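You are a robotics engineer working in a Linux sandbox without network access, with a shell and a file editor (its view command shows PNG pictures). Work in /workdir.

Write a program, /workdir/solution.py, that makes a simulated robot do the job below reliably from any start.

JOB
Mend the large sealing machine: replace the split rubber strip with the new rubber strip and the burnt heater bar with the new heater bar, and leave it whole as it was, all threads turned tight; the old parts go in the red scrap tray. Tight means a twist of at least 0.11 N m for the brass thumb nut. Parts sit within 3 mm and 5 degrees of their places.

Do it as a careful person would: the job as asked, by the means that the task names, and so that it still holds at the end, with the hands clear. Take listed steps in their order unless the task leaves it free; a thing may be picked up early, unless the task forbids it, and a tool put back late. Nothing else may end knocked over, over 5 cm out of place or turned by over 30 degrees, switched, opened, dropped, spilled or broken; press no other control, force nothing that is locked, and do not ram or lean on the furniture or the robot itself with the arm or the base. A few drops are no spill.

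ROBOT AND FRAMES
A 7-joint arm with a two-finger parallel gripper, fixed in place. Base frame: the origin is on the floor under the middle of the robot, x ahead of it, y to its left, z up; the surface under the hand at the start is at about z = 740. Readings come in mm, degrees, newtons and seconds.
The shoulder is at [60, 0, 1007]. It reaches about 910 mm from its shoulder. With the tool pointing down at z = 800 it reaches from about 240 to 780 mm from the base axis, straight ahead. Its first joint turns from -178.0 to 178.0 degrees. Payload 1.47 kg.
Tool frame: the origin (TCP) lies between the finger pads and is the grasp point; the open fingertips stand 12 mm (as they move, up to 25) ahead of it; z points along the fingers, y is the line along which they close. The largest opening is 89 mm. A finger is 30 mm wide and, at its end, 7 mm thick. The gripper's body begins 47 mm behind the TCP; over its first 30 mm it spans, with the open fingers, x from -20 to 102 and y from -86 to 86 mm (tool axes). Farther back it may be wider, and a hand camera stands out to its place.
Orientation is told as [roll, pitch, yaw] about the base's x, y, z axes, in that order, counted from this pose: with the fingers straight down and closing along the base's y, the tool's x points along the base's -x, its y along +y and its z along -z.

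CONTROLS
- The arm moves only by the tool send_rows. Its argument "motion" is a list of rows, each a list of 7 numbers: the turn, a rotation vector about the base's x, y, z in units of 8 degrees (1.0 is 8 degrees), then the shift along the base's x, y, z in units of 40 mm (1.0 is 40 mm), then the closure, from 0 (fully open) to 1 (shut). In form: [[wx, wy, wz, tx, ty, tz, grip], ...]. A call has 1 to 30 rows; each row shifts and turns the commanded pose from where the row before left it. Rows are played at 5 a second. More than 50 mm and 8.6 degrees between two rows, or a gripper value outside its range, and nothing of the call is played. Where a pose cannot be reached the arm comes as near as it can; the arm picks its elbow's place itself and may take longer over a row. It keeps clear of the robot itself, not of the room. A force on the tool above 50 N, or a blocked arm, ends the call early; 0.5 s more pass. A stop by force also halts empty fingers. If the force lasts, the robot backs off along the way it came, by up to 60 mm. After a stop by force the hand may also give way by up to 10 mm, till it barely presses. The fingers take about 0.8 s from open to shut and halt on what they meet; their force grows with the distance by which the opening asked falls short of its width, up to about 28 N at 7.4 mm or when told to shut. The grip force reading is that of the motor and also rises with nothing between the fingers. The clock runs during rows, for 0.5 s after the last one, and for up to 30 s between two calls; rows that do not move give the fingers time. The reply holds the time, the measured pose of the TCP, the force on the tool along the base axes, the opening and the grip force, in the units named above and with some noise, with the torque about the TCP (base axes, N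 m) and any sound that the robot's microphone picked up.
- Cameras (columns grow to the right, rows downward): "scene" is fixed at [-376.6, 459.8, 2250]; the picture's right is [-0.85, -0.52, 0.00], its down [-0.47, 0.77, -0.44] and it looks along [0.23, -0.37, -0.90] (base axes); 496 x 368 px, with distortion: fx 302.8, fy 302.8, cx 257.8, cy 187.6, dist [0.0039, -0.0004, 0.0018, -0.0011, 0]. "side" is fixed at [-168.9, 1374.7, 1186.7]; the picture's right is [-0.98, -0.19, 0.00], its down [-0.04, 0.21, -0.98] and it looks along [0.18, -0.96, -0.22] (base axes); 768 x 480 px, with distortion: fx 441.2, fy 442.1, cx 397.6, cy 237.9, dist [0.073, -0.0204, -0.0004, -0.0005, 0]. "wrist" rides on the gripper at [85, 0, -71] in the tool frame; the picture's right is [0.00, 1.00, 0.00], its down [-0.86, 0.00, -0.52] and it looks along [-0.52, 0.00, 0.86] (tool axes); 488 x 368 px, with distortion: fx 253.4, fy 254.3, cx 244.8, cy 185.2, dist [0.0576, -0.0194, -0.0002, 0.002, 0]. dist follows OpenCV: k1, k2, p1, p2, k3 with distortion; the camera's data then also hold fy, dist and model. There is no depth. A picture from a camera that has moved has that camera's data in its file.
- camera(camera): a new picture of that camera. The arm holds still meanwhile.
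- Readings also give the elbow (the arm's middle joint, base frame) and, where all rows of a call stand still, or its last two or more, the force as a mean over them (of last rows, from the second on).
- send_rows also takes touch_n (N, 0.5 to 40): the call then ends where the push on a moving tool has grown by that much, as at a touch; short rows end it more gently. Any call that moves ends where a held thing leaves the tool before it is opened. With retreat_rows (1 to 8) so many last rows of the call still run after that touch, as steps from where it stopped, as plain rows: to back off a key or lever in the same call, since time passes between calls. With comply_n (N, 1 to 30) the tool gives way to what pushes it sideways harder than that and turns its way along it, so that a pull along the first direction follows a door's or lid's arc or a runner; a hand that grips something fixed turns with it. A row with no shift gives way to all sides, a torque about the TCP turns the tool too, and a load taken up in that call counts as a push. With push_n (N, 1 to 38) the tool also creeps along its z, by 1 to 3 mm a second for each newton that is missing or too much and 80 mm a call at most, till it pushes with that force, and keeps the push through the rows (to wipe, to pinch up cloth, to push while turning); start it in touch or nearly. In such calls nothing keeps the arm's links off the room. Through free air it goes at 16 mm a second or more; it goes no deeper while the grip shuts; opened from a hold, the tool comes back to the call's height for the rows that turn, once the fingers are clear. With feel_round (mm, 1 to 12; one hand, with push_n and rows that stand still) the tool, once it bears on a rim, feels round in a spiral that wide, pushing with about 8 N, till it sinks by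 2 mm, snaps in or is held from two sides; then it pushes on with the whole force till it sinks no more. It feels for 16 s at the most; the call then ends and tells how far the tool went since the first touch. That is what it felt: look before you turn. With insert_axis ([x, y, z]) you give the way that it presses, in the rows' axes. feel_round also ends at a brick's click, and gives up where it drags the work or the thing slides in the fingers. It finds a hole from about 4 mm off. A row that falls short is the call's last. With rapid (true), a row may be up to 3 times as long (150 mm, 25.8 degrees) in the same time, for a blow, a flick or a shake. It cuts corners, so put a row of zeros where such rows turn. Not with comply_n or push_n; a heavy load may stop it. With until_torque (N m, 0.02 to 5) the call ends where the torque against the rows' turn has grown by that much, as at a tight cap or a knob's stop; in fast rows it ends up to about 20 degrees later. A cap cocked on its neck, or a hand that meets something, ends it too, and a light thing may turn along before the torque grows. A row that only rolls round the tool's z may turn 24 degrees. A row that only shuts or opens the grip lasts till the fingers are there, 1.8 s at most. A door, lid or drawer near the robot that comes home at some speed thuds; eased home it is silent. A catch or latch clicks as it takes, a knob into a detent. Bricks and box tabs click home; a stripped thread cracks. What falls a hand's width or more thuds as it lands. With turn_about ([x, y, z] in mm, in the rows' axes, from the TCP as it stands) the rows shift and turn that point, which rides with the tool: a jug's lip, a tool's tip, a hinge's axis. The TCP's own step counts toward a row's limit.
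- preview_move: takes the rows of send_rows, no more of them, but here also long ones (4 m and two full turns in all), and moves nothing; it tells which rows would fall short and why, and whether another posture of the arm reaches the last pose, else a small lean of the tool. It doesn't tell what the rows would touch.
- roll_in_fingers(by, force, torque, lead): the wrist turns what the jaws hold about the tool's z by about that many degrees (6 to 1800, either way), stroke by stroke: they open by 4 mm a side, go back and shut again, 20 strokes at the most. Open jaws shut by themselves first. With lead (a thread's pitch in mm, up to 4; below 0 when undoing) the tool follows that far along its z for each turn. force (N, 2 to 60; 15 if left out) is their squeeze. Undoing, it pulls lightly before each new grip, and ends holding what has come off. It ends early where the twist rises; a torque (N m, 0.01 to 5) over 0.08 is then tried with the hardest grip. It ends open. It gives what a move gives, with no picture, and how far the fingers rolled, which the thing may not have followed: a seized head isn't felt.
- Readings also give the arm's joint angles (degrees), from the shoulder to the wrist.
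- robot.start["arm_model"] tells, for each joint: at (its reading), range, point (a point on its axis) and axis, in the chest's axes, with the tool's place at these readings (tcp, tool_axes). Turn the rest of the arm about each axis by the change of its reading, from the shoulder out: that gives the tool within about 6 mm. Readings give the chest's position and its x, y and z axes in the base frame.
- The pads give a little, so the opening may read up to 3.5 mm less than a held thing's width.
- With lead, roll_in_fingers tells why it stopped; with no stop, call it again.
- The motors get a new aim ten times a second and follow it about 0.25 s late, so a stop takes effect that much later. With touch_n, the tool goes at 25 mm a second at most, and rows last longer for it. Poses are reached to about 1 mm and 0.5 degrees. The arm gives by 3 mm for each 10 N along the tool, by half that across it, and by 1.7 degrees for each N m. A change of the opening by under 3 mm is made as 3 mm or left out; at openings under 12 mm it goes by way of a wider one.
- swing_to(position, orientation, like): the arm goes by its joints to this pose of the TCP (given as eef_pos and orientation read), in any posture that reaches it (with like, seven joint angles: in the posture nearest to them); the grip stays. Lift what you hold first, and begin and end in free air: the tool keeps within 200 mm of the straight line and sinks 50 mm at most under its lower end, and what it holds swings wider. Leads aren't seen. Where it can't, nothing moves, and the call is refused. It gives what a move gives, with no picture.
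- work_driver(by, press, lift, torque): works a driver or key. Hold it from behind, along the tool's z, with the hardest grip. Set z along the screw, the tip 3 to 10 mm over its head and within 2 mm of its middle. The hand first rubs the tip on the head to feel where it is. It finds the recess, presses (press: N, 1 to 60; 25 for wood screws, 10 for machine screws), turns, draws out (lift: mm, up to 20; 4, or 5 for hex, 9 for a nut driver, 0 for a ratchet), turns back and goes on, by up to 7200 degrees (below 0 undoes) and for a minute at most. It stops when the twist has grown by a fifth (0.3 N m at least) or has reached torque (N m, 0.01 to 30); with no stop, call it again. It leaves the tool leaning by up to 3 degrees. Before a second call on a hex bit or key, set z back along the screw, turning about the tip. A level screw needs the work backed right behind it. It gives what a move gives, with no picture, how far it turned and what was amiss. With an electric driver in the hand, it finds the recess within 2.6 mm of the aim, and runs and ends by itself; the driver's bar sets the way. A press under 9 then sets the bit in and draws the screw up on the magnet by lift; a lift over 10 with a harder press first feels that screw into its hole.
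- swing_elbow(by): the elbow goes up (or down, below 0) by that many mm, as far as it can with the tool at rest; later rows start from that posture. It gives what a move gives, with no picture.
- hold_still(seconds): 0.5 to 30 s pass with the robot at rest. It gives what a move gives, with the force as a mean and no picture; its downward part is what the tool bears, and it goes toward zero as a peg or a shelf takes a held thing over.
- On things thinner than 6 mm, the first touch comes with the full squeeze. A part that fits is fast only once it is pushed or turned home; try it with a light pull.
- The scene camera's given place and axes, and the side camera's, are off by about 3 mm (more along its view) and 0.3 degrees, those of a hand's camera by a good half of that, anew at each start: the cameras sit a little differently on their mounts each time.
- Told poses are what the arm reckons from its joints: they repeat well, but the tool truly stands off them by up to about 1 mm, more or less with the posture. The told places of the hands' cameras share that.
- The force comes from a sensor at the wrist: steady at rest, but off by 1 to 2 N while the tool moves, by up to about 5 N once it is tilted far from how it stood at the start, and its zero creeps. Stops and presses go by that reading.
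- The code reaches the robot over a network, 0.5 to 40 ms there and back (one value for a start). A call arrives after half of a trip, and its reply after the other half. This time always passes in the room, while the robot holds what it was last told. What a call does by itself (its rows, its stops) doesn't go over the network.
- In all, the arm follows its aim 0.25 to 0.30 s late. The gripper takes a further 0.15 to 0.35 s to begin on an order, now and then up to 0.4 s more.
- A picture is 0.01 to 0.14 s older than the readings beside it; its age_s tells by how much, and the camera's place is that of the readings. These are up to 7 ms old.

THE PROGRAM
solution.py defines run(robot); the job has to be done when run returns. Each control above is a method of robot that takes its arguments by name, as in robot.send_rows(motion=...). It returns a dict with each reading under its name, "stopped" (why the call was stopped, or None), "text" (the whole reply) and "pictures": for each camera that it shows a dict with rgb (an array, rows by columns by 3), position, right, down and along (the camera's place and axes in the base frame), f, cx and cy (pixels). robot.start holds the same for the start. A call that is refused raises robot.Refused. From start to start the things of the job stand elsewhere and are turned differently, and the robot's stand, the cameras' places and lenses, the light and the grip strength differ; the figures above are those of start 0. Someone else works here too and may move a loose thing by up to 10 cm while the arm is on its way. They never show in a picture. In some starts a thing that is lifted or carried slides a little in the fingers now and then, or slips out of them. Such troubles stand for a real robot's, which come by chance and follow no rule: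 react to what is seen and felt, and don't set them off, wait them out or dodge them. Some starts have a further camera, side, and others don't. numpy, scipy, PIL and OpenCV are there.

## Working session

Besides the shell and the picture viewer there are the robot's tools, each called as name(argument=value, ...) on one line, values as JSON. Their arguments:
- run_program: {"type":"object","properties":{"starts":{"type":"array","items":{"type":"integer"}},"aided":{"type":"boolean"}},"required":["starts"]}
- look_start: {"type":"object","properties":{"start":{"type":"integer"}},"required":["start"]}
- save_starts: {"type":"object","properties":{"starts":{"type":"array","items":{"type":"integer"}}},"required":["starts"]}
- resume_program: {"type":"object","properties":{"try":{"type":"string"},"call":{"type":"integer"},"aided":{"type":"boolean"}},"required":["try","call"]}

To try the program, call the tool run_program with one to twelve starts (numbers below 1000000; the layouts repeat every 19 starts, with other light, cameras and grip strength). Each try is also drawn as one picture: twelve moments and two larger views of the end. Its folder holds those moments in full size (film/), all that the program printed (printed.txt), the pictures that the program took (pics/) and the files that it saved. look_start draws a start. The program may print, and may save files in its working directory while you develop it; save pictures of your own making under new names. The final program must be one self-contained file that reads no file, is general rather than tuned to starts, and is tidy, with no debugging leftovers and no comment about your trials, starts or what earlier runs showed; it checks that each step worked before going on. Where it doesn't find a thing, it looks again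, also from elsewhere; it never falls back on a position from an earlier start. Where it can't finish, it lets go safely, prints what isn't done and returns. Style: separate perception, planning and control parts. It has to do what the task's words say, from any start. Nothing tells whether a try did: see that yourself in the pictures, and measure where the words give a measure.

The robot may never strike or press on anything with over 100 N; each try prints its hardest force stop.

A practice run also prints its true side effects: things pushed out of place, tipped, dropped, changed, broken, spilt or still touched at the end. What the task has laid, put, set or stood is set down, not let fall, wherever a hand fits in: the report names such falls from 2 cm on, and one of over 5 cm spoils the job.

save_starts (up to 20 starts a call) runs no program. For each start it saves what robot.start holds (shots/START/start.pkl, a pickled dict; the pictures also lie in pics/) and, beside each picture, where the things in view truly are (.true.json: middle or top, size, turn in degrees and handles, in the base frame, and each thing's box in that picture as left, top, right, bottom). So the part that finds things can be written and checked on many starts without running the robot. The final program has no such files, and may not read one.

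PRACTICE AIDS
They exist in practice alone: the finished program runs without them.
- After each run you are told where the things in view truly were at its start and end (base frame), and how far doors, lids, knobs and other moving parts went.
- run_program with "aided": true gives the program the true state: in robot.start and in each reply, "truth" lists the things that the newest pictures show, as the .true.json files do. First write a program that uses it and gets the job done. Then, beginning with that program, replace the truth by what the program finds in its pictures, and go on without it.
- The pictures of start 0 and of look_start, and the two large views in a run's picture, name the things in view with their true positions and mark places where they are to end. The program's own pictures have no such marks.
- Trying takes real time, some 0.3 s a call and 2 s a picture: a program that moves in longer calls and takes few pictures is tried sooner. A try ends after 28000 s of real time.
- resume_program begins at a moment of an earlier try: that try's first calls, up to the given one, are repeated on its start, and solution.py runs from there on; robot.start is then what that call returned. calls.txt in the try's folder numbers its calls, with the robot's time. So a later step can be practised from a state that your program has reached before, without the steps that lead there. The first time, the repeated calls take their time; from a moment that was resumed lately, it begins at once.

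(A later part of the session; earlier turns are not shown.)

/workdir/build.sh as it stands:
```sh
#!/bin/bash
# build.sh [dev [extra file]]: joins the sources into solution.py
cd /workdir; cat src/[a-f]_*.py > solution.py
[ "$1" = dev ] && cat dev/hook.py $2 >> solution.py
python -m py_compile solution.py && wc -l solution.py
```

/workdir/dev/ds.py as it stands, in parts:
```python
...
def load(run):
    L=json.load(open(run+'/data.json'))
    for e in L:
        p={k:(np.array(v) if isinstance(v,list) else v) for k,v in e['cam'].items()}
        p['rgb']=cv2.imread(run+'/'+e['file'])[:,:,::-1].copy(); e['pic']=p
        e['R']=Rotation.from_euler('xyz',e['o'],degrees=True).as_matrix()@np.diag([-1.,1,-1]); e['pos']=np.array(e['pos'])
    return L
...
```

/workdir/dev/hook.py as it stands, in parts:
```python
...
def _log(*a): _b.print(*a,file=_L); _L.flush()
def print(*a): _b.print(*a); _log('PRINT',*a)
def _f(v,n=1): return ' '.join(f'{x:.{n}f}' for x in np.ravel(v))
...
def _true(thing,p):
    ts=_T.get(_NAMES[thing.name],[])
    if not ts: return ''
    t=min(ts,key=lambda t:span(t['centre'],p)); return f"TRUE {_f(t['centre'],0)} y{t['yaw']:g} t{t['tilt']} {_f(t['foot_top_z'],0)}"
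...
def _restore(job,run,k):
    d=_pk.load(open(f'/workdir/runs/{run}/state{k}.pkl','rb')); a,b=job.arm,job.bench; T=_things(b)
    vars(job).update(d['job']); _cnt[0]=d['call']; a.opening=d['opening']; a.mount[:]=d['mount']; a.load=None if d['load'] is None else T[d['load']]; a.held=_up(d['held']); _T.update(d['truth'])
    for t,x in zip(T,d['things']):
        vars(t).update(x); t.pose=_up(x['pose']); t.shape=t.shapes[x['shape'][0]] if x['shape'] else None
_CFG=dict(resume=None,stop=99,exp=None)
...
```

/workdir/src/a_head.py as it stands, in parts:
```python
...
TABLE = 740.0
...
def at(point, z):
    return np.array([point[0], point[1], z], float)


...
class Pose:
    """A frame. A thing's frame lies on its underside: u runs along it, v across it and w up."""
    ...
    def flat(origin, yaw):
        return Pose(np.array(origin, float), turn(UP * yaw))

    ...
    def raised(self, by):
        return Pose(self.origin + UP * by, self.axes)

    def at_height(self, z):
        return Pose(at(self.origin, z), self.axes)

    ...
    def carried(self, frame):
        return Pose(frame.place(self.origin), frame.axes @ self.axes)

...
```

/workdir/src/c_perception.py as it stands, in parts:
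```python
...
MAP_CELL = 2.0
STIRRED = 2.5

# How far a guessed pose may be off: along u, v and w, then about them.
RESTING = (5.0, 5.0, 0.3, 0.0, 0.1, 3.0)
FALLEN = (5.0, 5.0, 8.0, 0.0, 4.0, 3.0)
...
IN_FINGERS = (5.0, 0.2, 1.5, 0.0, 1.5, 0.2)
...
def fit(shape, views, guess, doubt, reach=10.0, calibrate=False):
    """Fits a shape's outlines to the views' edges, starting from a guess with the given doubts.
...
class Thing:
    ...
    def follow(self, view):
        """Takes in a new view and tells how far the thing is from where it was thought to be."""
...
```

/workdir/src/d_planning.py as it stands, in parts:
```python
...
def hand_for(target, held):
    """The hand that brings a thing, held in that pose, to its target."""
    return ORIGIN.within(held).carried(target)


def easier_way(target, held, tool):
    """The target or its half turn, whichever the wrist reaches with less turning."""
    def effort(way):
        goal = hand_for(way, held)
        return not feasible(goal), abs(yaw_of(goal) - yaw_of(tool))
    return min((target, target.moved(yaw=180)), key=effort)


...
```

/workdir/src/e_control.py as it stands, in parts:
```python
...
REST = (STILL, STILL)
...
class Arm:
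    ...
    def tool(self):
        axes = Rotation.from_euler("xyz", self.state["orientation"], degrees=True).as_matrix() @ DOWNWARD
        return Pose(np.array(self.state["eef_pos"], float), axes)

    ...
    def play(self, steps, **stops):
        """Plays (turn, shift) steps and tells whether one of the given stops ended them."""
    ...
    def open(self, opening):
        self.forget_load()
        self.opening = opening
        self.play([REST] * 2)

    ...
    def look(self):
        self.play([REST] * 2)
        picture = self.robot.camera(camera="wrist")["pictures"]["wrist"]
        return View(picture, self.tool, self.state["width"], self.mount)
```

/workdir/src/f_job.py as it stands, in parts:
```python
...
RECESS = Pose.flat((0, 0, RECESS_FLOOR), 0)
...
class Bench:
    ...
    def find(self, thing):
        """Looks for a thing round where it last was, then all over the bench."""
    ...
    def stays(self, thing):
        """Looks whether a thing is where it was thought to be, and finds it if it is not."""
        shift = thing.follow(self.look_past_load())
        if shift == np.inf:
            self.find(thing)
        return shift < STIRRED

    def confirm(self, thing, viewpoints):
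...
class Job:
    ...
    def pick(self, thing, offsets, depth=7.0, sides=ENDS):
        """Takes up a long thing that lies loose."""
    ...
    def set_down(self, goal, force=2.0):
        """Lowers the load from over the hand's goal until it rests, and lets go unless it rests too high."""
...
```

```bash
cd /workdir && python - <<'E'
import cv2,numpy as np,pickle
ns=(52,53,54,61)
ims=[cv2.imread(f'runs/024_start2/v/{n:03d}.png') for n in ns]
for n in range(50,64):
    d=pickle.load(open(f'runs/024_start2/v/{n:03d}.pkl','rb')); print(n,d['call'],[(t['centre'],t['tilt'],t['foot_top_z']) for t in d['truth']['brass thumb nut']])
cv2.imwrite('dev/a.png',cv2.resize(np.vstack([np.hstack(ims[:2]),np.hstack(ims[2:])]),None,fx=1.4,fy=1.4,interpolation=cv2.INTER_CUBIC))
E
sed -n 735,784p runs/024_start2/log.txt | cut -c1-200
```

```text
50 210 [([314.0, 353.0, 773.0], 0, [764.0, 783.0]), ([296.0, 109.0, 773.0], 0, [764.0, 783.0])]
51 241 [([314.0, 353.0, 773.0], 0, [764.0, 783.0]), ([296.0, 109.0, 773.0], 0, [764.0, 783.0])]
52 296 [([314.0, 353.0, 773.0], 0, [764.0, 783.0]), ([337.0, 104.0, 773.0], 0, [764.0, 783.0])]
53 371 [([357.0, 351.0, 773.0], 0, [764.0, 783.0]), ([337.0, 104.0, 773.0], 0, [764.0, 783.0])]
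54 381 [([357.0, 351.0, 773.0], 0, [764.0, 783.0]), ([337.0, 104.0, 773.0], 0, [764.0, 783.0])]
55 384 [([357.0, 351.0, 773.0], 0, [764.0, 783.0]), ([337.0, 104.0, 773.0], 0, [764.0, 783.0])]
56 391 [([357.0, 351.0, 773.0], 0, [764.0, 783.0]), ([337.0, 104.0, 773.0], 0, [764.0, 783.0])]
57 395 [([357.0, 351.0, 773.0], 0, [764.0, 783.0]), ([337.0, 104.0, 773.0], 0, [764.0, 783.0])]
58 399 [([357.0, 351.0, 773.0], 0, [764.0, 783.0]), ([337.0, 104.0, 773.0], 0, [764.0, 783.0])]
59 404 [([357.0, 351.0, 773.0], 0, [764.0, 783.0]), ([337.0, 104.0, 773.0], 0, [764.0, 783.0])]
60 407 [([357.0, 351.0, 773.0], 0, [764.0, 783.0]), ([337.0, 104.0, 773.0], 0, [764.0, 783.0])]
61 415 [([357.0, 351.0, 773.0], 0, [764.0, 783.0]), ([309.0, 113.0, 774.0], 1, [764.0, 783.0])]
62 447 [([357.0, 351.0, 773.0], 0, [764.0, 783.0]), ([309.0, 113.0, 773.0], 0, [764.0, 783.0])]
63 484 [([357.0, 351.0, 773.0], 0, [764.0, 783.0]), ([309.0, 113.0, 773.0], 0, [764.0, 783.0])]
 . #338 12r d[0.0 0.0 0.5] t632 p 312.5 352.7 802.8 o 0.0 0.6 -3.7 F -4.0 0.7 0.9 T 0.05 0.01 -0.02 w 20.8 q7 -120   
 . #339 6r d[0.0 0.0 5.0] touch t633 p 312.5 352.7 802.8 o 0.0 0.7 -3.5 F -3.0 -0.3 0.4 T 0.05 -0.03 0.01 w 20.8 q7 -120 stopped in row 4: the force on the tool chang  
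 . #340 2r d[0.0 0.0 0.0] t634 p 314.3 352.5 802.4 o 0.2 0.2 -4.0 F -0.3 0.0 -0.2 T 0.00 -0.04 0.00 w 29.2 q7 -120   
 . #341 12r d[0.0 0.0 0.0] t637 p 313.9 352.3 802.5 o -0.1 0.2 94.2 F -0.3 0.0 -0.2 T 0.01 -0.04 0.00 w 29.2 q7 138   
 . #342 2r d[0.0 0.0 0.0] t638 p 313.4 352.2 802.6 o -0.1 0.2 94.2 F -1.1 0.0 -0.1 T 0.04 -0.02 0.00 w 20.8 q7 138   
 . #343 12r d[0.0 0.0 0.5] t642 p 313.1 352.7 803.1 o -0.1 0.5 -3.9 F -3.9 1.3 2.2 T -0.02 -0.02 -0.01 w 20.8 q7 -120   
 . #344 6r d[0.0 0.0 5.0] touch t642 p 313.1 352.7 803.1 o -0.1 0.5 -3.7 F -1.3 0.5 -0.1 T 0.02 -0.07 0.02 w 20.8 q7 -120 stopped in row 3: the force on the tool chang  
 . #345 2r d[0.0 0.0 0.0] t644 p 314.4 352.0 803.1 o -0.1 0.5 -4.3 F -0.6 0.0 0.0 T 0.01 -0.09 -0.01 w 29.2 q7 -119   
 . #346 12r d[0.0 0.0 0.0] t647 p 314.5 352.6 803.1 o -0.1 0.3 94.2 F -0.4 -0.1 -0.3 T 0.02 -0.05 0.00 w 29.2 q7 138   
 . #347 2r d[-0.5 -0.4 -0.8] t648 p 313.4 351.7 802.9 o -0.1 0.3 94.3 F -0.3 0.0 0.0 T 0.01 -0.05 0.00 w 29.2 q7 138   
 . #348 2r d[0.0 0.0 0.0] t649 p 313.3 351.9 802.7 o -0.1 0.0 94.3 F -0.8 -0.2 -0.2 T -0.01 -0.06 0.00 w 20.8 q7 137   
 . #349 12r d[0.0 0.0 0.5] t652 p 312.8 352.3 803.3 o 0.1 0.1 -3.6 F -1.9 1.7 2.8 T 0.03 -0.02 0.00 w 20.8 q7 -119   
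 . #350 6r d[0.0 0.0 5.0] touch t654 p 312.5 352.2 803.3 o 0.1 0.1 -3.9 F -0.2 1.5 -0.1 T 0.04 -0.04 0.00 w 20.8 q7 -119 stopped in row 3: the force on the tool chang  
 . #351 2r d[0.0 0.0 0.0] t655 p 313.6 351.4 803.0 o 0.1 0.1 -4.0 F -0.3 0.0 0.0 T 0.01 -0.04 0.00 w 28.9 q7 -119   
 . #352 12r d[0.0 0.0 0.0] t658 p 313.3 351.9 803.2 o -0.1 -0.1 93.9 F -0.4 -0.1 -0.1 T 0.02 -0.06 -0.01 w 28.9 q7 139   
 . #353 2r d[0.7 0.3 -0.9] t659 p 314.0 352.1 802.2 o -0.1 -0.1 94.5 F -0.4 -0.1 0.0 T 0.02 -0.06 0.00 w 28.9 q7 138   
 . #354 2r d[0.0 0.0 0.0] t660 p 313.8 352.0 802.1 o 0.0 -0.1 94.5 F -1.4 -0.2 0.0 T 0.02 -0.06 0.00 w 20.8 q7 138   
 . #355 12r d[0.0 0.0 0.5] t663 p 313.4 352.3 802.4 o 0.1 0.2 -3.9 F -3.0 2.5 -0.1 T 0.08 0.00 0.00 w 20.8 q7 -119   
 . #356 6r d[0.0 0.0 5.0] touch t665 p 313.6 352.1 804.7 o 0.1 0.2 -3.8 F -1.1 0.6 0.1 T 0.06 -0.04 -0.01 w 20.8 q7 -119 stopped in row 5: the force on the tool chang  
 . #357 2r d[0.0 0.0 0.0] t666 p 314.5 352.3 804.4 o 0.1 0.2 -3.8 F -0.6 -0.3 -0.1 T 0.05 -0.08 -0.01 w 28.9 q7 -119   
 . #358 12r d[0.0 0.0 0.0] t669 p 314.4 352.3 804.1 o -0.1 0.1 93.9 F -0.3 0.0 0.0 T 0.00 -0.05 0.00 w 28.9 q7 139   
 . #359 2r d[-0.4 -0.1 -1.8] t670 p 313.6 351.9 802.2 o -0.1 0.1 94.0 F -0.2 0.2 -0.2 T -0.03 -0.03 0.00 w 28.9 q7 139   
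 . #360 2r d[0.0 0.0 0.0] t671 p 313.7 352.2 803.2 o 0.4 0.1 94.0 F -0.4 0.3 0.4 T 0.00 -0.06 -0.01 w 20.8 q7 138   
 . #361 12r d[0.0 0.0 0.5] t674 p 313.4 352.4 803.2 o 0.4 0.0 -3.9 F -2.4 1.7 2.9 T 0.07 0.01 0.00 w 20.8 q7 -118   
 . #362 6r d[0.0 0.0 5.0] touch t676 p 313.3 352.4 807.8 o 0.3 -0.1 -4.4 F -0.9 0.4 -0.7 T 0.06 -0.07 -0.01 w 20.8 q7 -118   
 > park_nut -1
  > carry_nut
   . #363 5r d[0.0 0.0 6.2] touch t677 p 313.5 351.9 813.9 o 0.3 -0.1 -4.4 F -0.1 -0.1 -0.6 T 0.02 -0.01 0.00 w 20.8 q7 -118   TRUE 314 352 788 y-89 t0 779 798
   . #364 4r d[42.3 -0.5 0.1] t679 p 356.1 351.4 813.8 o -0.3 0.0 -4.4 F -0.4 0.0 -0.6 T 0.00 -0.06 0.00 w 20.8 q7 -122   TRUE 357 351 788 y-89 t1 778 798
  > set_down
   . #365 15r d[0.0 0.0 -19.9] touch t682 p 356.6 351.2 799.3 o -0.3 0.0 -4.4 F -0.5 -0.2 0.2 T -0.01 -0.04 0.00 w 20.8 q7 -121 stopped in row 13: the force on the tool chan  TRUE 357 351 774 y-89 t1 
   . #366 2r d[0.0 0.0 0.0] t683 p 356.6 351.2 799.3 o -0.3 0.0 -4.4 F -0.3 -0.1 0.0 T 0.02 -0.05 0.00 w 28.1 q7 -121   
   . #367 2r d[0.0 0.0 20.0] t684 p 356.0 351.0 819.7 o -0.2 -0.1 -4.4 F -0.3 0.0 -0.2 T 0.00 -0.04 0.00 w 28.1 q7 -122   
STEP 6 at call 367
> scrap burnt heater bar
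 > lift_out_bar
  > reach_into_machine burnt heater bar 22
   . #368 2r d[0.0 0.0 0.0] t685 p 356.0 351.0 819.7 o -0.2 -0.1 -4.4 F -0.4 0.1 -0.4 T 0.00 -0.06 -0.01 w 21.9 q7 -122   
   . #369 22r d[-46.7 -60.4 26.3] t690 p 309.4 290.5 846.0 o 0.1 0.3 -93.9 F -0.5 -0.1 -0.2 T 0.01 -0.07 -0.01 w 21.9 q7 -39   
   . #370 2r d[0.0 0.0 0.0] t691 p 309.3 290.5 845.9 o 0.1 0.3 -93.8 F -0.4 0.0 -0.2 T 0.01 -0.05 -0.01 w 21.9 q7 -39   
     view 53
   > machine_here
      fit v53 n1 foot0 1.00 1.00 m0.06 z740.1 
   < machine_here local -0.06 -0.32 0.00 -0.03
   . #372 7r d[-4.7 -59.7 -42.8] t693 p 304.7 231.0 803.0 o -0.2 -0.3 -94.2 F -0.5 0.1 0.0 T -0.01 -0.06 -0.01 w 21.9 q7 -45   
   . #373 2r d[-0.1 -0.2 -8.9] t694 p 304.4 231.2 794.2 o 0.4 -0.1 -94.2 F -0.1 -0.1 -0.1 T 0.02 -0.02 -0.01 w 21.9 q7 -44   
   . #374 7r d[0.0 0.0 -8.1] touch t696 p 304.4 231.1 789.3 o 0.4 -0.1 -94.2 F -0.3 -0.3 0.3 T 0.03 -0.02 0.00 w 21.9 q7 -43 stopped in row 5: the force on the tool chang  
  . #375 2r d[0.0 0.0 2.0] t697 p 304.6 231.1 791.3 o 0.4 -0.1 -94.2 F -0.3 0.1 -0.6 T 0.00 -0.04 -0.01 w 21.9 q7 -43   
  . #376 2r d[0.0 0.0 0.0] t698 p 304.5 231.1 791.2 o 0.4 -0.1 -94.2 F -1.1 0.5 0.2 T 0.35 -0.05 0.08 w 14.0 q7 -43   
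  . #377 12r d[0.0 0.0 22.0] touch t701 p 304.6 231.6 813.2 o 0.4 -0.1 -94.2 F -0.3 -0.1 -1.2 T 0.02 -0.03 0.00 w 14.0 q7 -45   TRUE 305 231 789 y-94 t0 783 796
```

View /workdir/dev/a.png

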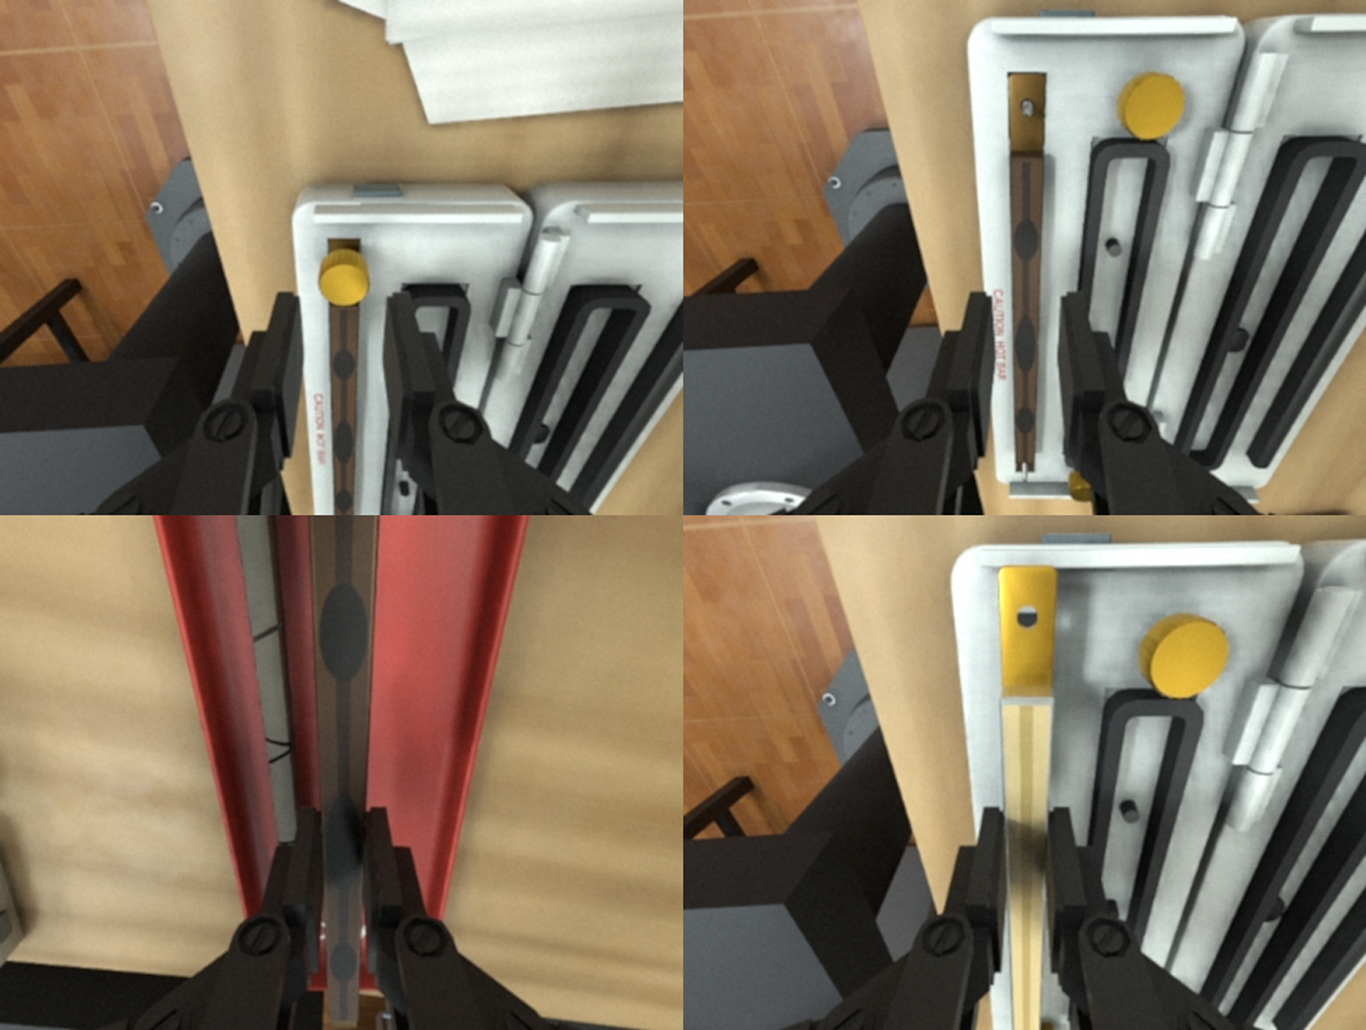

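```bash
cd /workdir && for r in runs/024_start*; do echo $r; grep -B4 "held" $r/log.txt | grep -E "held|TRUE" | awk '/held/{print "   ",$2,$5,$6,$9,$10,$11,$12,$13,$14,$15,$16,$17,$18,$19,$20,$21, "|",last} /TRUE/{last=$0; sub(/.*TRUE/,"",last)}'; done; sed -n 1075,1095p runs/024_start2/log.txt | cut -c1-200
```

```text
runs/024_start10
    v21 0.81 1.00 held -22.91 0.04 33.02 pitch 1.31 yaw 0.02 was -22.69 0.00 31.99  |  564 246 776 y-94 t1 769 783
    v31 0.79 0.79 held -51.80 -0.02 31.87 pitch -0.04 yaw -0.04 was -52.14 0.00 31.94  |  404 258 789 y-94 t1 782 795
runs/024_start11
    v25 0.97 1.00 held -23.83 0.03 31.64 pitch 1.33 yaw 0.05 was -23.79 0.00 30.90  |  563 332 777 y-95 t1 769 786
    v35 0.64 0.74 held -52.58 0.01 31.42 pitch 0.10 yaw 0.02 was -52.04 -0.00 31.28  |  403 347 789 y85 t1 781 796
    v36 0.63 0.68 held -52.17 -0.10 31.56 pitch -0.04 yaw -0.22 was -52.58 0.01 31.42  |  403 346 789 y85 t1 781 796
runs/024_start16
runs/024_start2
    v50 1.00 1.00 held -23.42 -0.04 32.55 pitch 0.98 yaw -0.07 was -23.59 0.00 31.77  |  464 205 776 y86 t0 769 784
    v61 0.72 0.79 held -52.13 0.01 30.95 pitch 0.21 yaw 0.05 was -51.84 -0.00 31.03  |  306 244 788 y-94 t1 781 796
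    v62 0.76 0.76 held -52.37 0.07 31.43 pitch 1.05 yaw 0.20 was -52.13 0.01 30.95  |  305 245 789 y-95 t2 778 800
    v63 0.77 0.76 held -52.36 0.11 31.84 pitch 0.89 yaw 0.14 was -52.37 0.07 31.43  |  306 245 790 y-94 t2 779 801
    v78 0.71 0.53 held -52.18 0.02 31.22 pitch -0.82 yaw 0.03 was -52.13 -0.00 31.44  |  304 217 785 y-94 t3 773 797
    v79 0.74 0.65 held -50.92 -0.03 30.48 pitch -2.38 yaw -0.14 was -52.18 0.02 31.22  |  303 216 784 y-94 t5 767 801
    v80 0.66 0.76 held -50.13 -0.06 29.69 pitch -3.76 yaw -0.05 was -50.92 -0.03 30.48  |  304 216 782 y-94 t5 764 800
    v94 0.78 0.79 held -51.92 -0.02 31.76 pitch -0.09 yaw -0.11 was -51.52 -0.00 31.52  |  304 217 788 y-94 t1 781 795
    v95 0.67 0.79 held -51.70 -0.16 31.53 pitch -0.11 yaw -0.17 was -51.92 -0.02 31.76  |  304 216 788 y-94 t0 781 794
    v96 0.78 0.79 held -51.58 -0.15 31.50 pitch -0.19 yaw 0.02 was -51.70 -0.16 31.53  |  303 217 787 y-94 t0 781 794
    v104 0.83 0.82 held -52.43 -0.06 31.15 pitch -0.02 yaw -0.15 was -52.38 0.00 30.90  |  305 217 787 y-94 t0 780 794
    v105 0.78 0.82 held -52.25 -0.07 31.16 pitch -0.12 yaw -0.00 was -52.43 -0.06 31.15  |  303 216 787 y-94 t1 779 795
    v106 0.73 0.85 held -52.50 -0.09 31.14 pitch -0.17 yaw -0.05 was -52.25 -0.07 31.16  |  304 217 787 y-94 t1 779 795
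    v114 0.66 0.74 held -52.35 -0.06 30.87 pitch -1.03 yaw -0.09 was -52.69 0.00 31.31  |  305 217 785 y-94 t2 773 797
runs/024_start3
    v26 0.67 1.00 held -23.72 -0.05 32.27 pitch 1.06 yaw -0.11 was -22.92 0.00 32.09  |  615 326 776 y84 t0 769 783
    v36 0.76 0.76 held -51.36 -0.02 31.64 pitch 0.47 yaw -0.16 was -51.82 0.00 31.20  |  455 345 789 y-96 t1 780 798
runs/024_start5
    v28 0.78 1.00 held -23.69 0.04 32.56 pitch 1.49 yaw -0.02 was -23.21 0.00 31.74  |  584 298 777 y-101 t0 769 784
    v38 0.67 0.76 held -51.48 -0.01 31.28 pitch 0.14 yaw 0.02 was -51.47 -0.00 31.14  |  426 329 789 y-101 t0 781 796
      fit v77 n5 foot0 0.90 0.92 m0.90 z762.0 
   < follow 0.2 new heater bar 515.5 -109.1 762.0 y100.5 foot 0 TRUE 516 -109 768 y-80 t0 762 775
   . #559 2r d[0.0 0.0 0.0] t978 p 525.7 -159.7 838.5 o -0.3 0.1 100.4 F -0.7 -0.3 0.2 T 0.05 -0.09 -0.01 w 21.3 q7 58   
   . #560 2r d[-0.8 -0.6 -33.6] t978 p 524.1 -160.4 804.4 o 0.2 0.0 100.4 F -0.9 -0.1 0.2 T 0.03 -0.13 -0.01 w 21.3 q7 57   
   . #561 9r d[0.0 0.0 -11.5] touch t981 p 524.8 -160.4 793.3 o 0.2 0.0 100.4 F -0.7 -0.5 0.4 T 0.09 -0.10 -0.01 w 21.3 q7 57   
   . #562 2r d[0.0 0.0 0.0] t982 p 524.8 -160.4 793.4 o 0.2 0.0 100.4 F -0.8 -0.4 0.8 T 0.06 -0.10 -0.01 w 14.0 q7 57   
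   . #563 3r d[0.0 0.0 12.0] t984 p 524.2 -160.5 805.9 o 0.1 0.1 100.4 F -0.7 -0.2 -0.9 T -0.01 -0.11 -0.01 w 14.0 q7 57   TRUE 515 -109 781 y-80 t0 774 788
 > feel_into 18.0 10 1.2
  > sight 18.0
   . #564 21r d[-224.0 325.3 6.6] t988 p 300.5 165.1 812.9 o -0.1 -0.2 86.1 F -1.0 0.4 3.0 T -0.12 -0.09 -0.02 w 14.0 q7 121   TRUE 304 217 785 y-94 t2 773 797
   . #565 2r d[0.0 0.0 0.0] t989 p 300.3 164.9 812.9 o 0.0 -0.2 86.1 F -0.7 0.8 3.1 T -0.15 -0.07 -0.01 w 14.0 q7 121   TRUE 304 217 785 y-94 t3 773 797
     view 78
     fit v78 n1 foot0 0.71 0.53 m2.53 z781.9 held -52.18 0.02 31.22 pitch -0.82 yaw 0.03 was -52.13 -0.00 31.44
   > machine_here
      fit v78 n1 foot0 1.00 1.00 m0.04 z740.1 
   < machine_here local 0.04 -0.08 0.00 -0.07
  . #567 2r d[0.7 13.8 -2.6] t990 p 300.5 172.9 812.2 o 0.1 0.5 85.2 F -3.2 -14.7 13.1 T -0.27 -0.10 -0.03 w 14.0 q7 124   TRUE 305 225 784 y-95 t3 771 797
  . #568 4r d[0.5 5.8 -1.9] t992 p 301.1 179.0 812.2 o 0.0 0.3 85.3 F -4.7 -14.6 16.2 T -0.36 -0.03 -0.29 w 14.0 q7 124   TRUE 306 231 784 y-95 t3 771 797
  . #569 4r d[-0.1 -0.3 -1.9] t993 p 301.2 178.9 812.1 o 0.0 0.0 85.6 F -6.5 -15.6 21.0 T -0.36 -0.03 -0.49 w 14.3 q7 124   TRUE 306 231 784 y-95 t4 771 797
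  . #570 4r d[-0.2 -0.2 -1.8] t994 p 301.1 179.1 811.3 o -0.2 -0.2 85.7 F -6.2 -16.2 24.1 T -0.28 -0.06 -0.45 w 14.3 q7 123   TRUE 306 231 784 y-95 t4 771 797
  . #571 4r d[-0.1 -0.4 -1.0] t996 p 301.2 180.2 809.4 o -0.1 0.0 86.3 F -3.9 -10.3 18.1 T -0.34 -0.08 -0.37 w 14.3 q7 123   TRUE 305 231 781 y-94 t5 764 798
```

```bash
cd /workdir && grep -n -B3 -A1 "slipped" runs/017_start2/log.txt runs/021_start1/log.txt | cut -c1-230; sed -n 1625,1665p runs/024_start2/log.txt | cut -c1-200
```

```text
runs/017_start2/log.txt-359-     fit v33 n1 foot0 1.00 0.00 m4.62 z740.0 
runs/017_start2/log.txt-360-   > refind_machine
runs/017_start2/log.txt-361-    . #189 30r d[-119.0 29.1 22.4] t302 p 344.6 228.3 824.1 o 0.1 0.4 -102.2 F -0.2 -0.2 -0.2 T 0.03 -0.02 0.00 w 0.0 q7 -40 stopped in row 30: the held thing left the to  TRUE 351 202 779 y-106 t90 774
runs/017_start2/log.txt:362:PRINT the new strip slipped from the fingers
runs/017_start2/log.txt-363-> fit_strip
--
runs/021_start1/log.txt-408- > feel_into 18.0 10 1.2
runs/021_start1/log.txt-409-  > sight 18.0
runs/021_start1/log.txt-410-   . #279 16r d[-230.1 -37.5 29.8] t505 p 672.7 230.0 823.2 o 0.2 0.0 84.6 F -0.3 -0.5 0.1 T 0.05 -0.07 0.01 w 0.0 q7 108 stopped in row 5: the held thing left the too  TRUE 707 283 746 y-95 t0 740 753
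runs/021_start1/log.txt:411:PRINT the new heater bar slipped from the fingers
runs/021_start1/log.txt-412-> fit_bar
   . #941 2r d[0.0 0.0 0.0] t1529 p 526.3 -162.5 838.3 o 0.1 0.0 99.7 F -1.6 0.2 0.1 T -0.02 -0.23 -0.01 w 26.5 q7 59   
     view 112
   > follow
      fit v112 n1 foot0 0.87 0.56 m2.58 z762.9 
      fit v112 n4 foot0 0.93 0.75 m1.54 z762.3 
   < follow 0.3 new heater bar 517.1 -112.0 762.3 y99.7 foot 0 TRUE 517 -112 768 y-80 t0 762 775
   . #943 2r d[-0.5 -0.5 -0.4] t1530 p 525.2 -162.5 838.3 o 0.1 0.0 99.7 F -1.4 0.4 0.1 T -0.06 -0.21 -0.02 w 26.5 q7 59   
   . #944 2r d[0.0 0.0 0.0] t1532 p 525.4 -162.5 838.3 o 0.1 0.0 99.7 F -1.4 0.4 0.3 T -0.05 -0.21 -0.02 w 26.5 q7 59   
     view 113
   > follow
      fit v113 n1 foot0 0.86 0.85 m1.23 z762.1 
      fit v113 n5 foot0 0.91 0.85 m1.10 z762.0 
   < follow 0.1 new heater bar 517.1 -112.1 762.0 y99.7 foot 0 TRUE 517 -112 768 y-80 t0 762 775
   . #946 2r d[0.0 0.0 0.0] t1533 p 525.2 -162.5 838.3 o -0.4 0.0 99.7 F -1.6 0.3 0.1 T -0.04 -0.23 -0.02 w 21.3 q7 58   
   . #947 2r d[0.7 -0.9 -33.4] t1534 p 526.1 -163.8 804.1 o 0.1 0.0 99.7 F -1.4 0.3 0.3 T -0.05 -0.21 -0.02 w 21.3 q7 58   
   . #948 9r d[0.0 0.0 -11.2] touch t1536 p 526.1 -164.1 793.2 o 0.1 0.0 99.7 F -1.5 0.4 0.5 T -0.05 -0.23 -0.01 w 21.3 q7 58   
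   . #949 2r d[0.0 0.0 0.0] t1538 p 526.1 -164.0 793.3 o 0.1 0.0 99.7 F -1.3 0.5 0.3 T -0.05 -0.22 -0.02 w 14.0 q7 58   
   . #950 3r d[0.0 0.0 12.0] t1539 p 526.2 -163.9 805.5 o 0.1 0.1 99.7 F -1.2 0.3 -0.8 T -0.09 -0.20 -0.02 w 14.0 q7 58   TRUE 517 -112 780 y-80 t0 774 787
 > feel_into 18.0 10 1.2
  > sight 18.0
   . #951 21r d[-226.1 328.1 6.9] t1544 p 300.6 164.6 812.5 o 0.2 -0.4 85.7 F -1.5 0.3 -0.6 T -0.08 -0.21 -0.02 w 14.0 q7 120   TRUE 304 217 785 y-94 t2 773 797
   . #952 2r d[0.0 0.0 0.0] t1545 p 300.6 164.5 812.6 o 0.2 -0.4 85.7 F -1.4 0.3 -0.5 T -0.09 -0.21 -0.01 w 14.0 q7 120   TRUE 305 217 785 y-94 t2 773 797
     view 114
     fit v114 n1 foot0 0.66 0.74 m1.89 z782.1 held -52.35 -0.06 30.87 pitch -1.03 yaw -0.09 was -52.69 0.00 31.31
   > machine_here
      fit v114 n1 foot0 0.23 1.00 m6.28 z740.1 
    > refind_machine
     . #954 30r d[0.0 0.0 10.3] t1552 p 299.1 161.6 824.4 o -0.6 -0.8 -71.6 F -7.5 -5.6 8.8 T -0.62 -0.16 -0.37 w 14.0 q7 -66  {'heard': 'pop'} TRUE 315 112 792 y108 t7 770 814
     . #955 14r d[79.7 -3.5 177.2] t1555 p 381.1 160.3 999.3 o -0.2 0.2 -55.6 F -1.7 0.4 -0.7 T -0.02 -0.23 -0.02 w 14.0 q7 -90  {'heard': 'snap'} TRUE 411 118 966 y124 t7 945 988
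     . #956 2r d[0.0 0.0 0.0] t1556 p 381.1 160.3 999.3 o -0.2 0.2 -55.6 F -1.8 0.5 -0.6 T -0.02 -0.24 -0.02 w 14.0 q7 -90   TRUE 411 118 966 y124 t7 945 988
       view 115
PRINT the machine was not where it had been
PRINT Gave up, as the machine was not where it had been. Not done: put in the new bar; bed the new bar in its recess; put back the first nut; tighten the first nut; put back the second nut; tighten th
> withdraw
 . #958 30r d[0.0 0.0 -89.0] touch t1563 p 380.9 161.0 908.9 o -0.2 0.2 -55.6 F -1.4 0.3 -0.5 T -0.01 -0.18 -0.01 w 14.0 q7 -91   TRUE 411 118 876 y125 t7 854 898
 . #959 30r d[0.0 0.0 -89.0] touch t1570 p 380.3 160.7 819.0 o -0.2 0.2 -55.6 F -1.4 0.4 -0.2 T -0.02 -0.19 -0.01 w 14.0 q7 -95   TRUE 410 118 786 y125 t7 764 808
 . #960 20r d[0.0 0.0 -56.4] touch t1571 p 380.9 160.6 818.3 o -0.2 0.1 -55.7 F -1.5 0.2 -0.2 T -0.06 -0.23 -0.03 w 14.0 q7 -95 stopped in row 2: the force on the tool chang  TRUE 411 118 786 y125 t7 
 . #961 2r d[0.0 0.0 0.0] t1572 p 380.9 160.6 818.4 o -0.2 0.1 -55.7 F -1.4 0.4 0.3 T -0.04 -0.21 -0.01 w 24.3 q7 -95   
 . #962 10r d[54.7 27.4 181.6] t1575 p 435.2 188.1 1000.3 o 0.1 0.1 -55.7 F -1.4 0.3 0.3 T -0.04 -0.20 -0.01 w 24.3 q7 -94   
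```

```bash
cd /workdir && python - <<'E'
def sub(path,a,b):
    s=open(path).read(); assert s.count(a)==1,(path,a,s.count(a)); open(path,'w').write(s.replace(a,b))
P='src/c_perception.py'; F='src/f_job.py'
sub(P,"RESTING = (5.0, 5.0, 0.3, 0.0, 0.1, 3.0)","RESTING = (5.0, 5.0, 0.0, 0.0, 0.0, 3.0)")
sub(P,"STIRRED = 2.5","STIRRED, MOVED = 2.5, 7.0")
sub(F,"        return shift < STIRRED\n","        return shift < MOVED\n")
E
cat > dev/exp.py <<'E'
def _exp(job):
    arm,bench=job.arm,job.bench; th=bench.new_bar
    for k in range(10):
        try:
            place=Pose.flat(at(th.pose.origin,TABLE),th.pose.yaw)
            job.pick(th,(0,),8.5)
            tgt=easier_way(RECESS.carried(bench.machine.pose),arm.held,arm.tool)
            g=hand_for(tgt,arm.held).raised(45)
            arm.follow([arm.tool.at_height(g.origin[2]),g],25); arm.play([REST]*2)
            _log('RES',k,_f(arm.held.carried(arm.tool).origin),_true(th,arm.tool.origin))
            v=arm.look(); fit(th.shape,[v],arm.held.carried(v.tool),IN_FINGERS)
            b=hand_for(easier_way(place,arm.held,arm.tool),arm.held)
            arm.follow([b.at_height(g.origin[2]),b.raised(22)],25); arm.play([REST]*2)
            _log('RES2',k,_f(arm.held.carried(arm.tool).origin),_true(th,arm.tool.origin))
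            if not job.set_down(b,6.0): break
        except Trouble as t:
            print(t); bench.find(th)
_CFG.update(resume=('024_start2',7),exp=_exp)
E
sed -i 's/        vars(t).update(x); t.pose/        vars(t).update(x); t.doubt=RESTING; t.pose/; s/if n not in(.shapes.,.shape.,.pose.,.views.)/if n not in("shapes","shape","pose","views","snags")/' dev/hook.py
./build.sh dev dev/exp.py
```

```text
1622 solution.py
```

resume_program(try="024_start2", call=391, aided=true)

```text
start 2: the program ran to its end; ended at 1029 s after 211 calls; force stops 0; side effects: none; picture: runs/025_start2/film.png
truly, at the start (base frame, mm): large vacuum sealer middle [333.0, 229.0, 758.0], turned -94.0 degrees; new heater bar middle [593.0, 154.0, 746.0], turned -89.0 degrees; brass thumb nut middle [314.0, 353.0, 773.0], turned -94.0 degrees; brass thumb nut middle [296.0, 109.0, 773.0], turned -94.0 degrees; foam ring middle [347.0, 228.0, 768.0], turned -94.0 degrees; foam ring middle [423.0, 223.0, 768.0], turned -94.0 degrees; new rubber strip middle [534.0, 214.0, 745.0], turned -84.0 degrees; split rubber strip middle [464.0, 220.0, 767.0], turned -94.0 degrees; burnt heater bar middle [305.0, 231.0, 767.0], turned -94.0 degrees; scrap top [443.0, -98.0, 744.0], turned -80.0 degrees; large sealer lid middle [436.0, 222.0, 752.0], turned to 180.0 degrees (shut 0.0, open 180.0); red scrap tray middle [443.0, -98.0, 751.0], turned -80.0 degrees; white card box lid flap middle [413.0, 419.0, 741.0], turned to 0.0 degrees (shut 90.0, open 0.0); leaflet middle [749.0, 158.0, 873.0], turned -87.0 degrees; white card box right lid wing middle [322.0, 498.0, 741.0], turned to 0.0 degrees (shut 90.0, open 0.0)
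truly, at the end (base frame, mm): large vacuum sealer middle [333.0, 229.0, 758.0], turned -94.0 degrees; new heater bar middle [597.0, 158.0, 746.0], turned -90.0 degrees; brass thumb nut middle [357.0, 351.0, 773.0], turned -89.0 degrees; brass thumb nut middle [337.0, 104.0, 773.0], turned 75.0 degrees; foam ring middle [347.0, 228.0, 768.0], turned -94.0 degrees; foam ring middle [423.0, 223.0, 768.0], turned -94.0 degrees; new rubber strip middle [465.0, 220.0, 767.0], turned 86.0 degrees; split rubber strip middle [438.0, -72.0, 751.0], turned -169.0 degrees; burnt heater bar middle [445.0, -100.0, 750.0], turned -169.0 degrees; scrap top [443.0, -98.0, 744.0], turned -80.0 degrees; large sealer lid middle [436.0, 222.0, 752.0], turned to 180.0 degrees (shut 0.0, open 180.0); leaflet middle [749.0, 158.0, 873.0], turned -87.0 degrees; red scrap tray middle [443.0, -98.0, 751.0], turned -80.0 degrees; white card box lid flap middle [413.0, 419.0, 741.0], turned to 0.0 degrees (shut 90.0, open 0.0)
truly, parts that move: large sealer lid turns from 0 (shut) to 180 (open) degrees: 180 at the start, 180 to 180 on the way, 180 at the end; white card box lid flap turns from 90 (shut) to 0 (open) degrees: 0 at the start, 0 to 0 on the way, 0 at the end; white card box right lid wing turns from 90 (shut) to 0 (open) degrees: 0 at the start, 0 to 0 on the way, 0 at the end; white card box right back ear turns from 90 (shut) to 0 (open) degrees: 0 at the start, 0 to 0 on the way, 0 at the end; white card box lid turns from 90 (shut) to 0 (open) degrees: 0 at the start, 0 to 0 on the way, 0 at the end; white card box right side turns from 90 (shut) to 0 (open) degrees: 0 at the start, 0 to 0 on the way, 0 at the end; white card box back wall turns from 90 (shut) to 0 (open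) degrees: -0 at the start, -0 to -0 on the way, -0 at the end; white card box left lid wing turns from 90 (shut) to 0 (open) degrees: 0 at the start, 0 to 0 on the way, 0 at the end
```

```bash
cd /workdir; grep -E "RES|held|PRINT|Error" runs/025_start2/log.txt | cut -c1-200
```

```text
RES 0 305.2 230.4 806.2 TRUE 305 231 811 y-94 t1 803 819
  fit v3 n1 foot0 0.10 1.00 m2.06 z805.6 held -0.30 0.13 29.87 pitch 0.85 yaw 0.19 was 0.11 0.00 29.28
RES2 0 592.0 154.0 761.9 TRUE 592 154 767 y-89 t0 759 774
RES 1 305.6 230.6 806.6 TRUE 306 230 813 y-94 t1 806 820
  fit v6 n1 foot0 0.00 1.00 m2.25 z806.6 held 0.49 -0.00 29.90 pitch -0.01 yaw 0.00 was 0.49 0.00 29.90
RES2 1 591.9 154.1 762.5 TRUE 592 154 768 y-89 t0 760 775
RES 2 305.3 230.4 805.7 TRUE 305 231 812 y-94 t1 806 819
  fit v9 n1 foot0 0.04 1.00 m2.14 z806.0 held -1.01 -0.06 29.80 pitch -0.25 yaw -0.05 was -0.90 -0.00 30.10
RES2 2 593.0 155.3 761.8 TRUE 593 155 768 y-89 t0 761 776
RES 3 304.0 230.4 805.9 TRUE 304 230 812 y-94 t0 806 819
  fit v12 n1 foot0 0.12 1.00 m1.99 z805.3 held 0.09 0.13 29.72 pitch 0.84 yaw 0.19 was 0.48 -0.00 29.10
RES2 3 593.1 156.1 762.0 TRUE 593 156 768 y-90 t0 762 775
RES 4 304.4 231.4 805.6 TRUE 304 231 812 y-94 t0 805 819
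  fit v15 n1 foot0 0.12 1.00 m1.94 z805.3 held -0.64 0.09 30.33 pitch 0.57 yaw 0.13 was -0.46 -0.00 29.90
RES2 4 594.3 155.8 761.8 TRUE 595 156 768 y-90 t0 762 775
RES 5 305.1 229.8 806.1 TRUE 305 230 813 y-94 t0 806 820
  fit v18 n1 foot0 0.04 1.00 m2.12 z805.8 held 0.45 0.05 30.15 pitch 0.35 yaw 0.08 was 0.54 0.00 29.90
RES2 5 595.7 156.3 762.5 TRUE 596 157 769 y-90 t0 762 776
RES 6 304.3 231.4 806.4 TRUE 305 231 812 y-94 t1 805 820
  fit v21 n1 foot0 0.02 1.00 m2.21 z806.0 held 0.58 0.04 30.27 pitch 0.25 yaw 0.08 was 0.74 -0.00 30.00
RES2 6 595.7 157.1 762.0 TRUE 596 157 768 y-90 t0 762 775
RES 7 305.0 231.3 805.7 TRUE 305 231 810 y-94 t0 804 817
  fit v24 n1 foot0 0.08 1.00 m2.12 z805.4 held -0.28 0.04 29.26 pitch 0.25 yaw 0.07 was -0.08 0.00 29.00
RES2 7 596.4 157.2 762.1 TRUE 597 157 767 y-90 t0 760 774
RES 8 304.6 230.4 805.9 TRUE 305 231 812 y-94 t0 805 819
  fit v27 n1 foot0 0.08 1.00 m2.09 z806.0 held -0.42 -0.02 29.23 pitch -0.13 yaw 0.01 was -0.43 0.00 29.30
RES2 8 597.3 158.0 761.8 TRUE 597 158 768 y-90 t0 762 775
RES 9 306.2 231.1 805.1 TRUE 307 231 811 y-94 t0 805 818
  fit v30 n1 foot0 0.10 1.00 m1.98 z804.5 held -0.60 0.12 30.30 pitch 0.83 yaw 0.19 was -0.22 -0.00 29.70
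RES2 9 597.1 158.7 762.7 TRUE 597 158 768 y-90 t1 761 775
```

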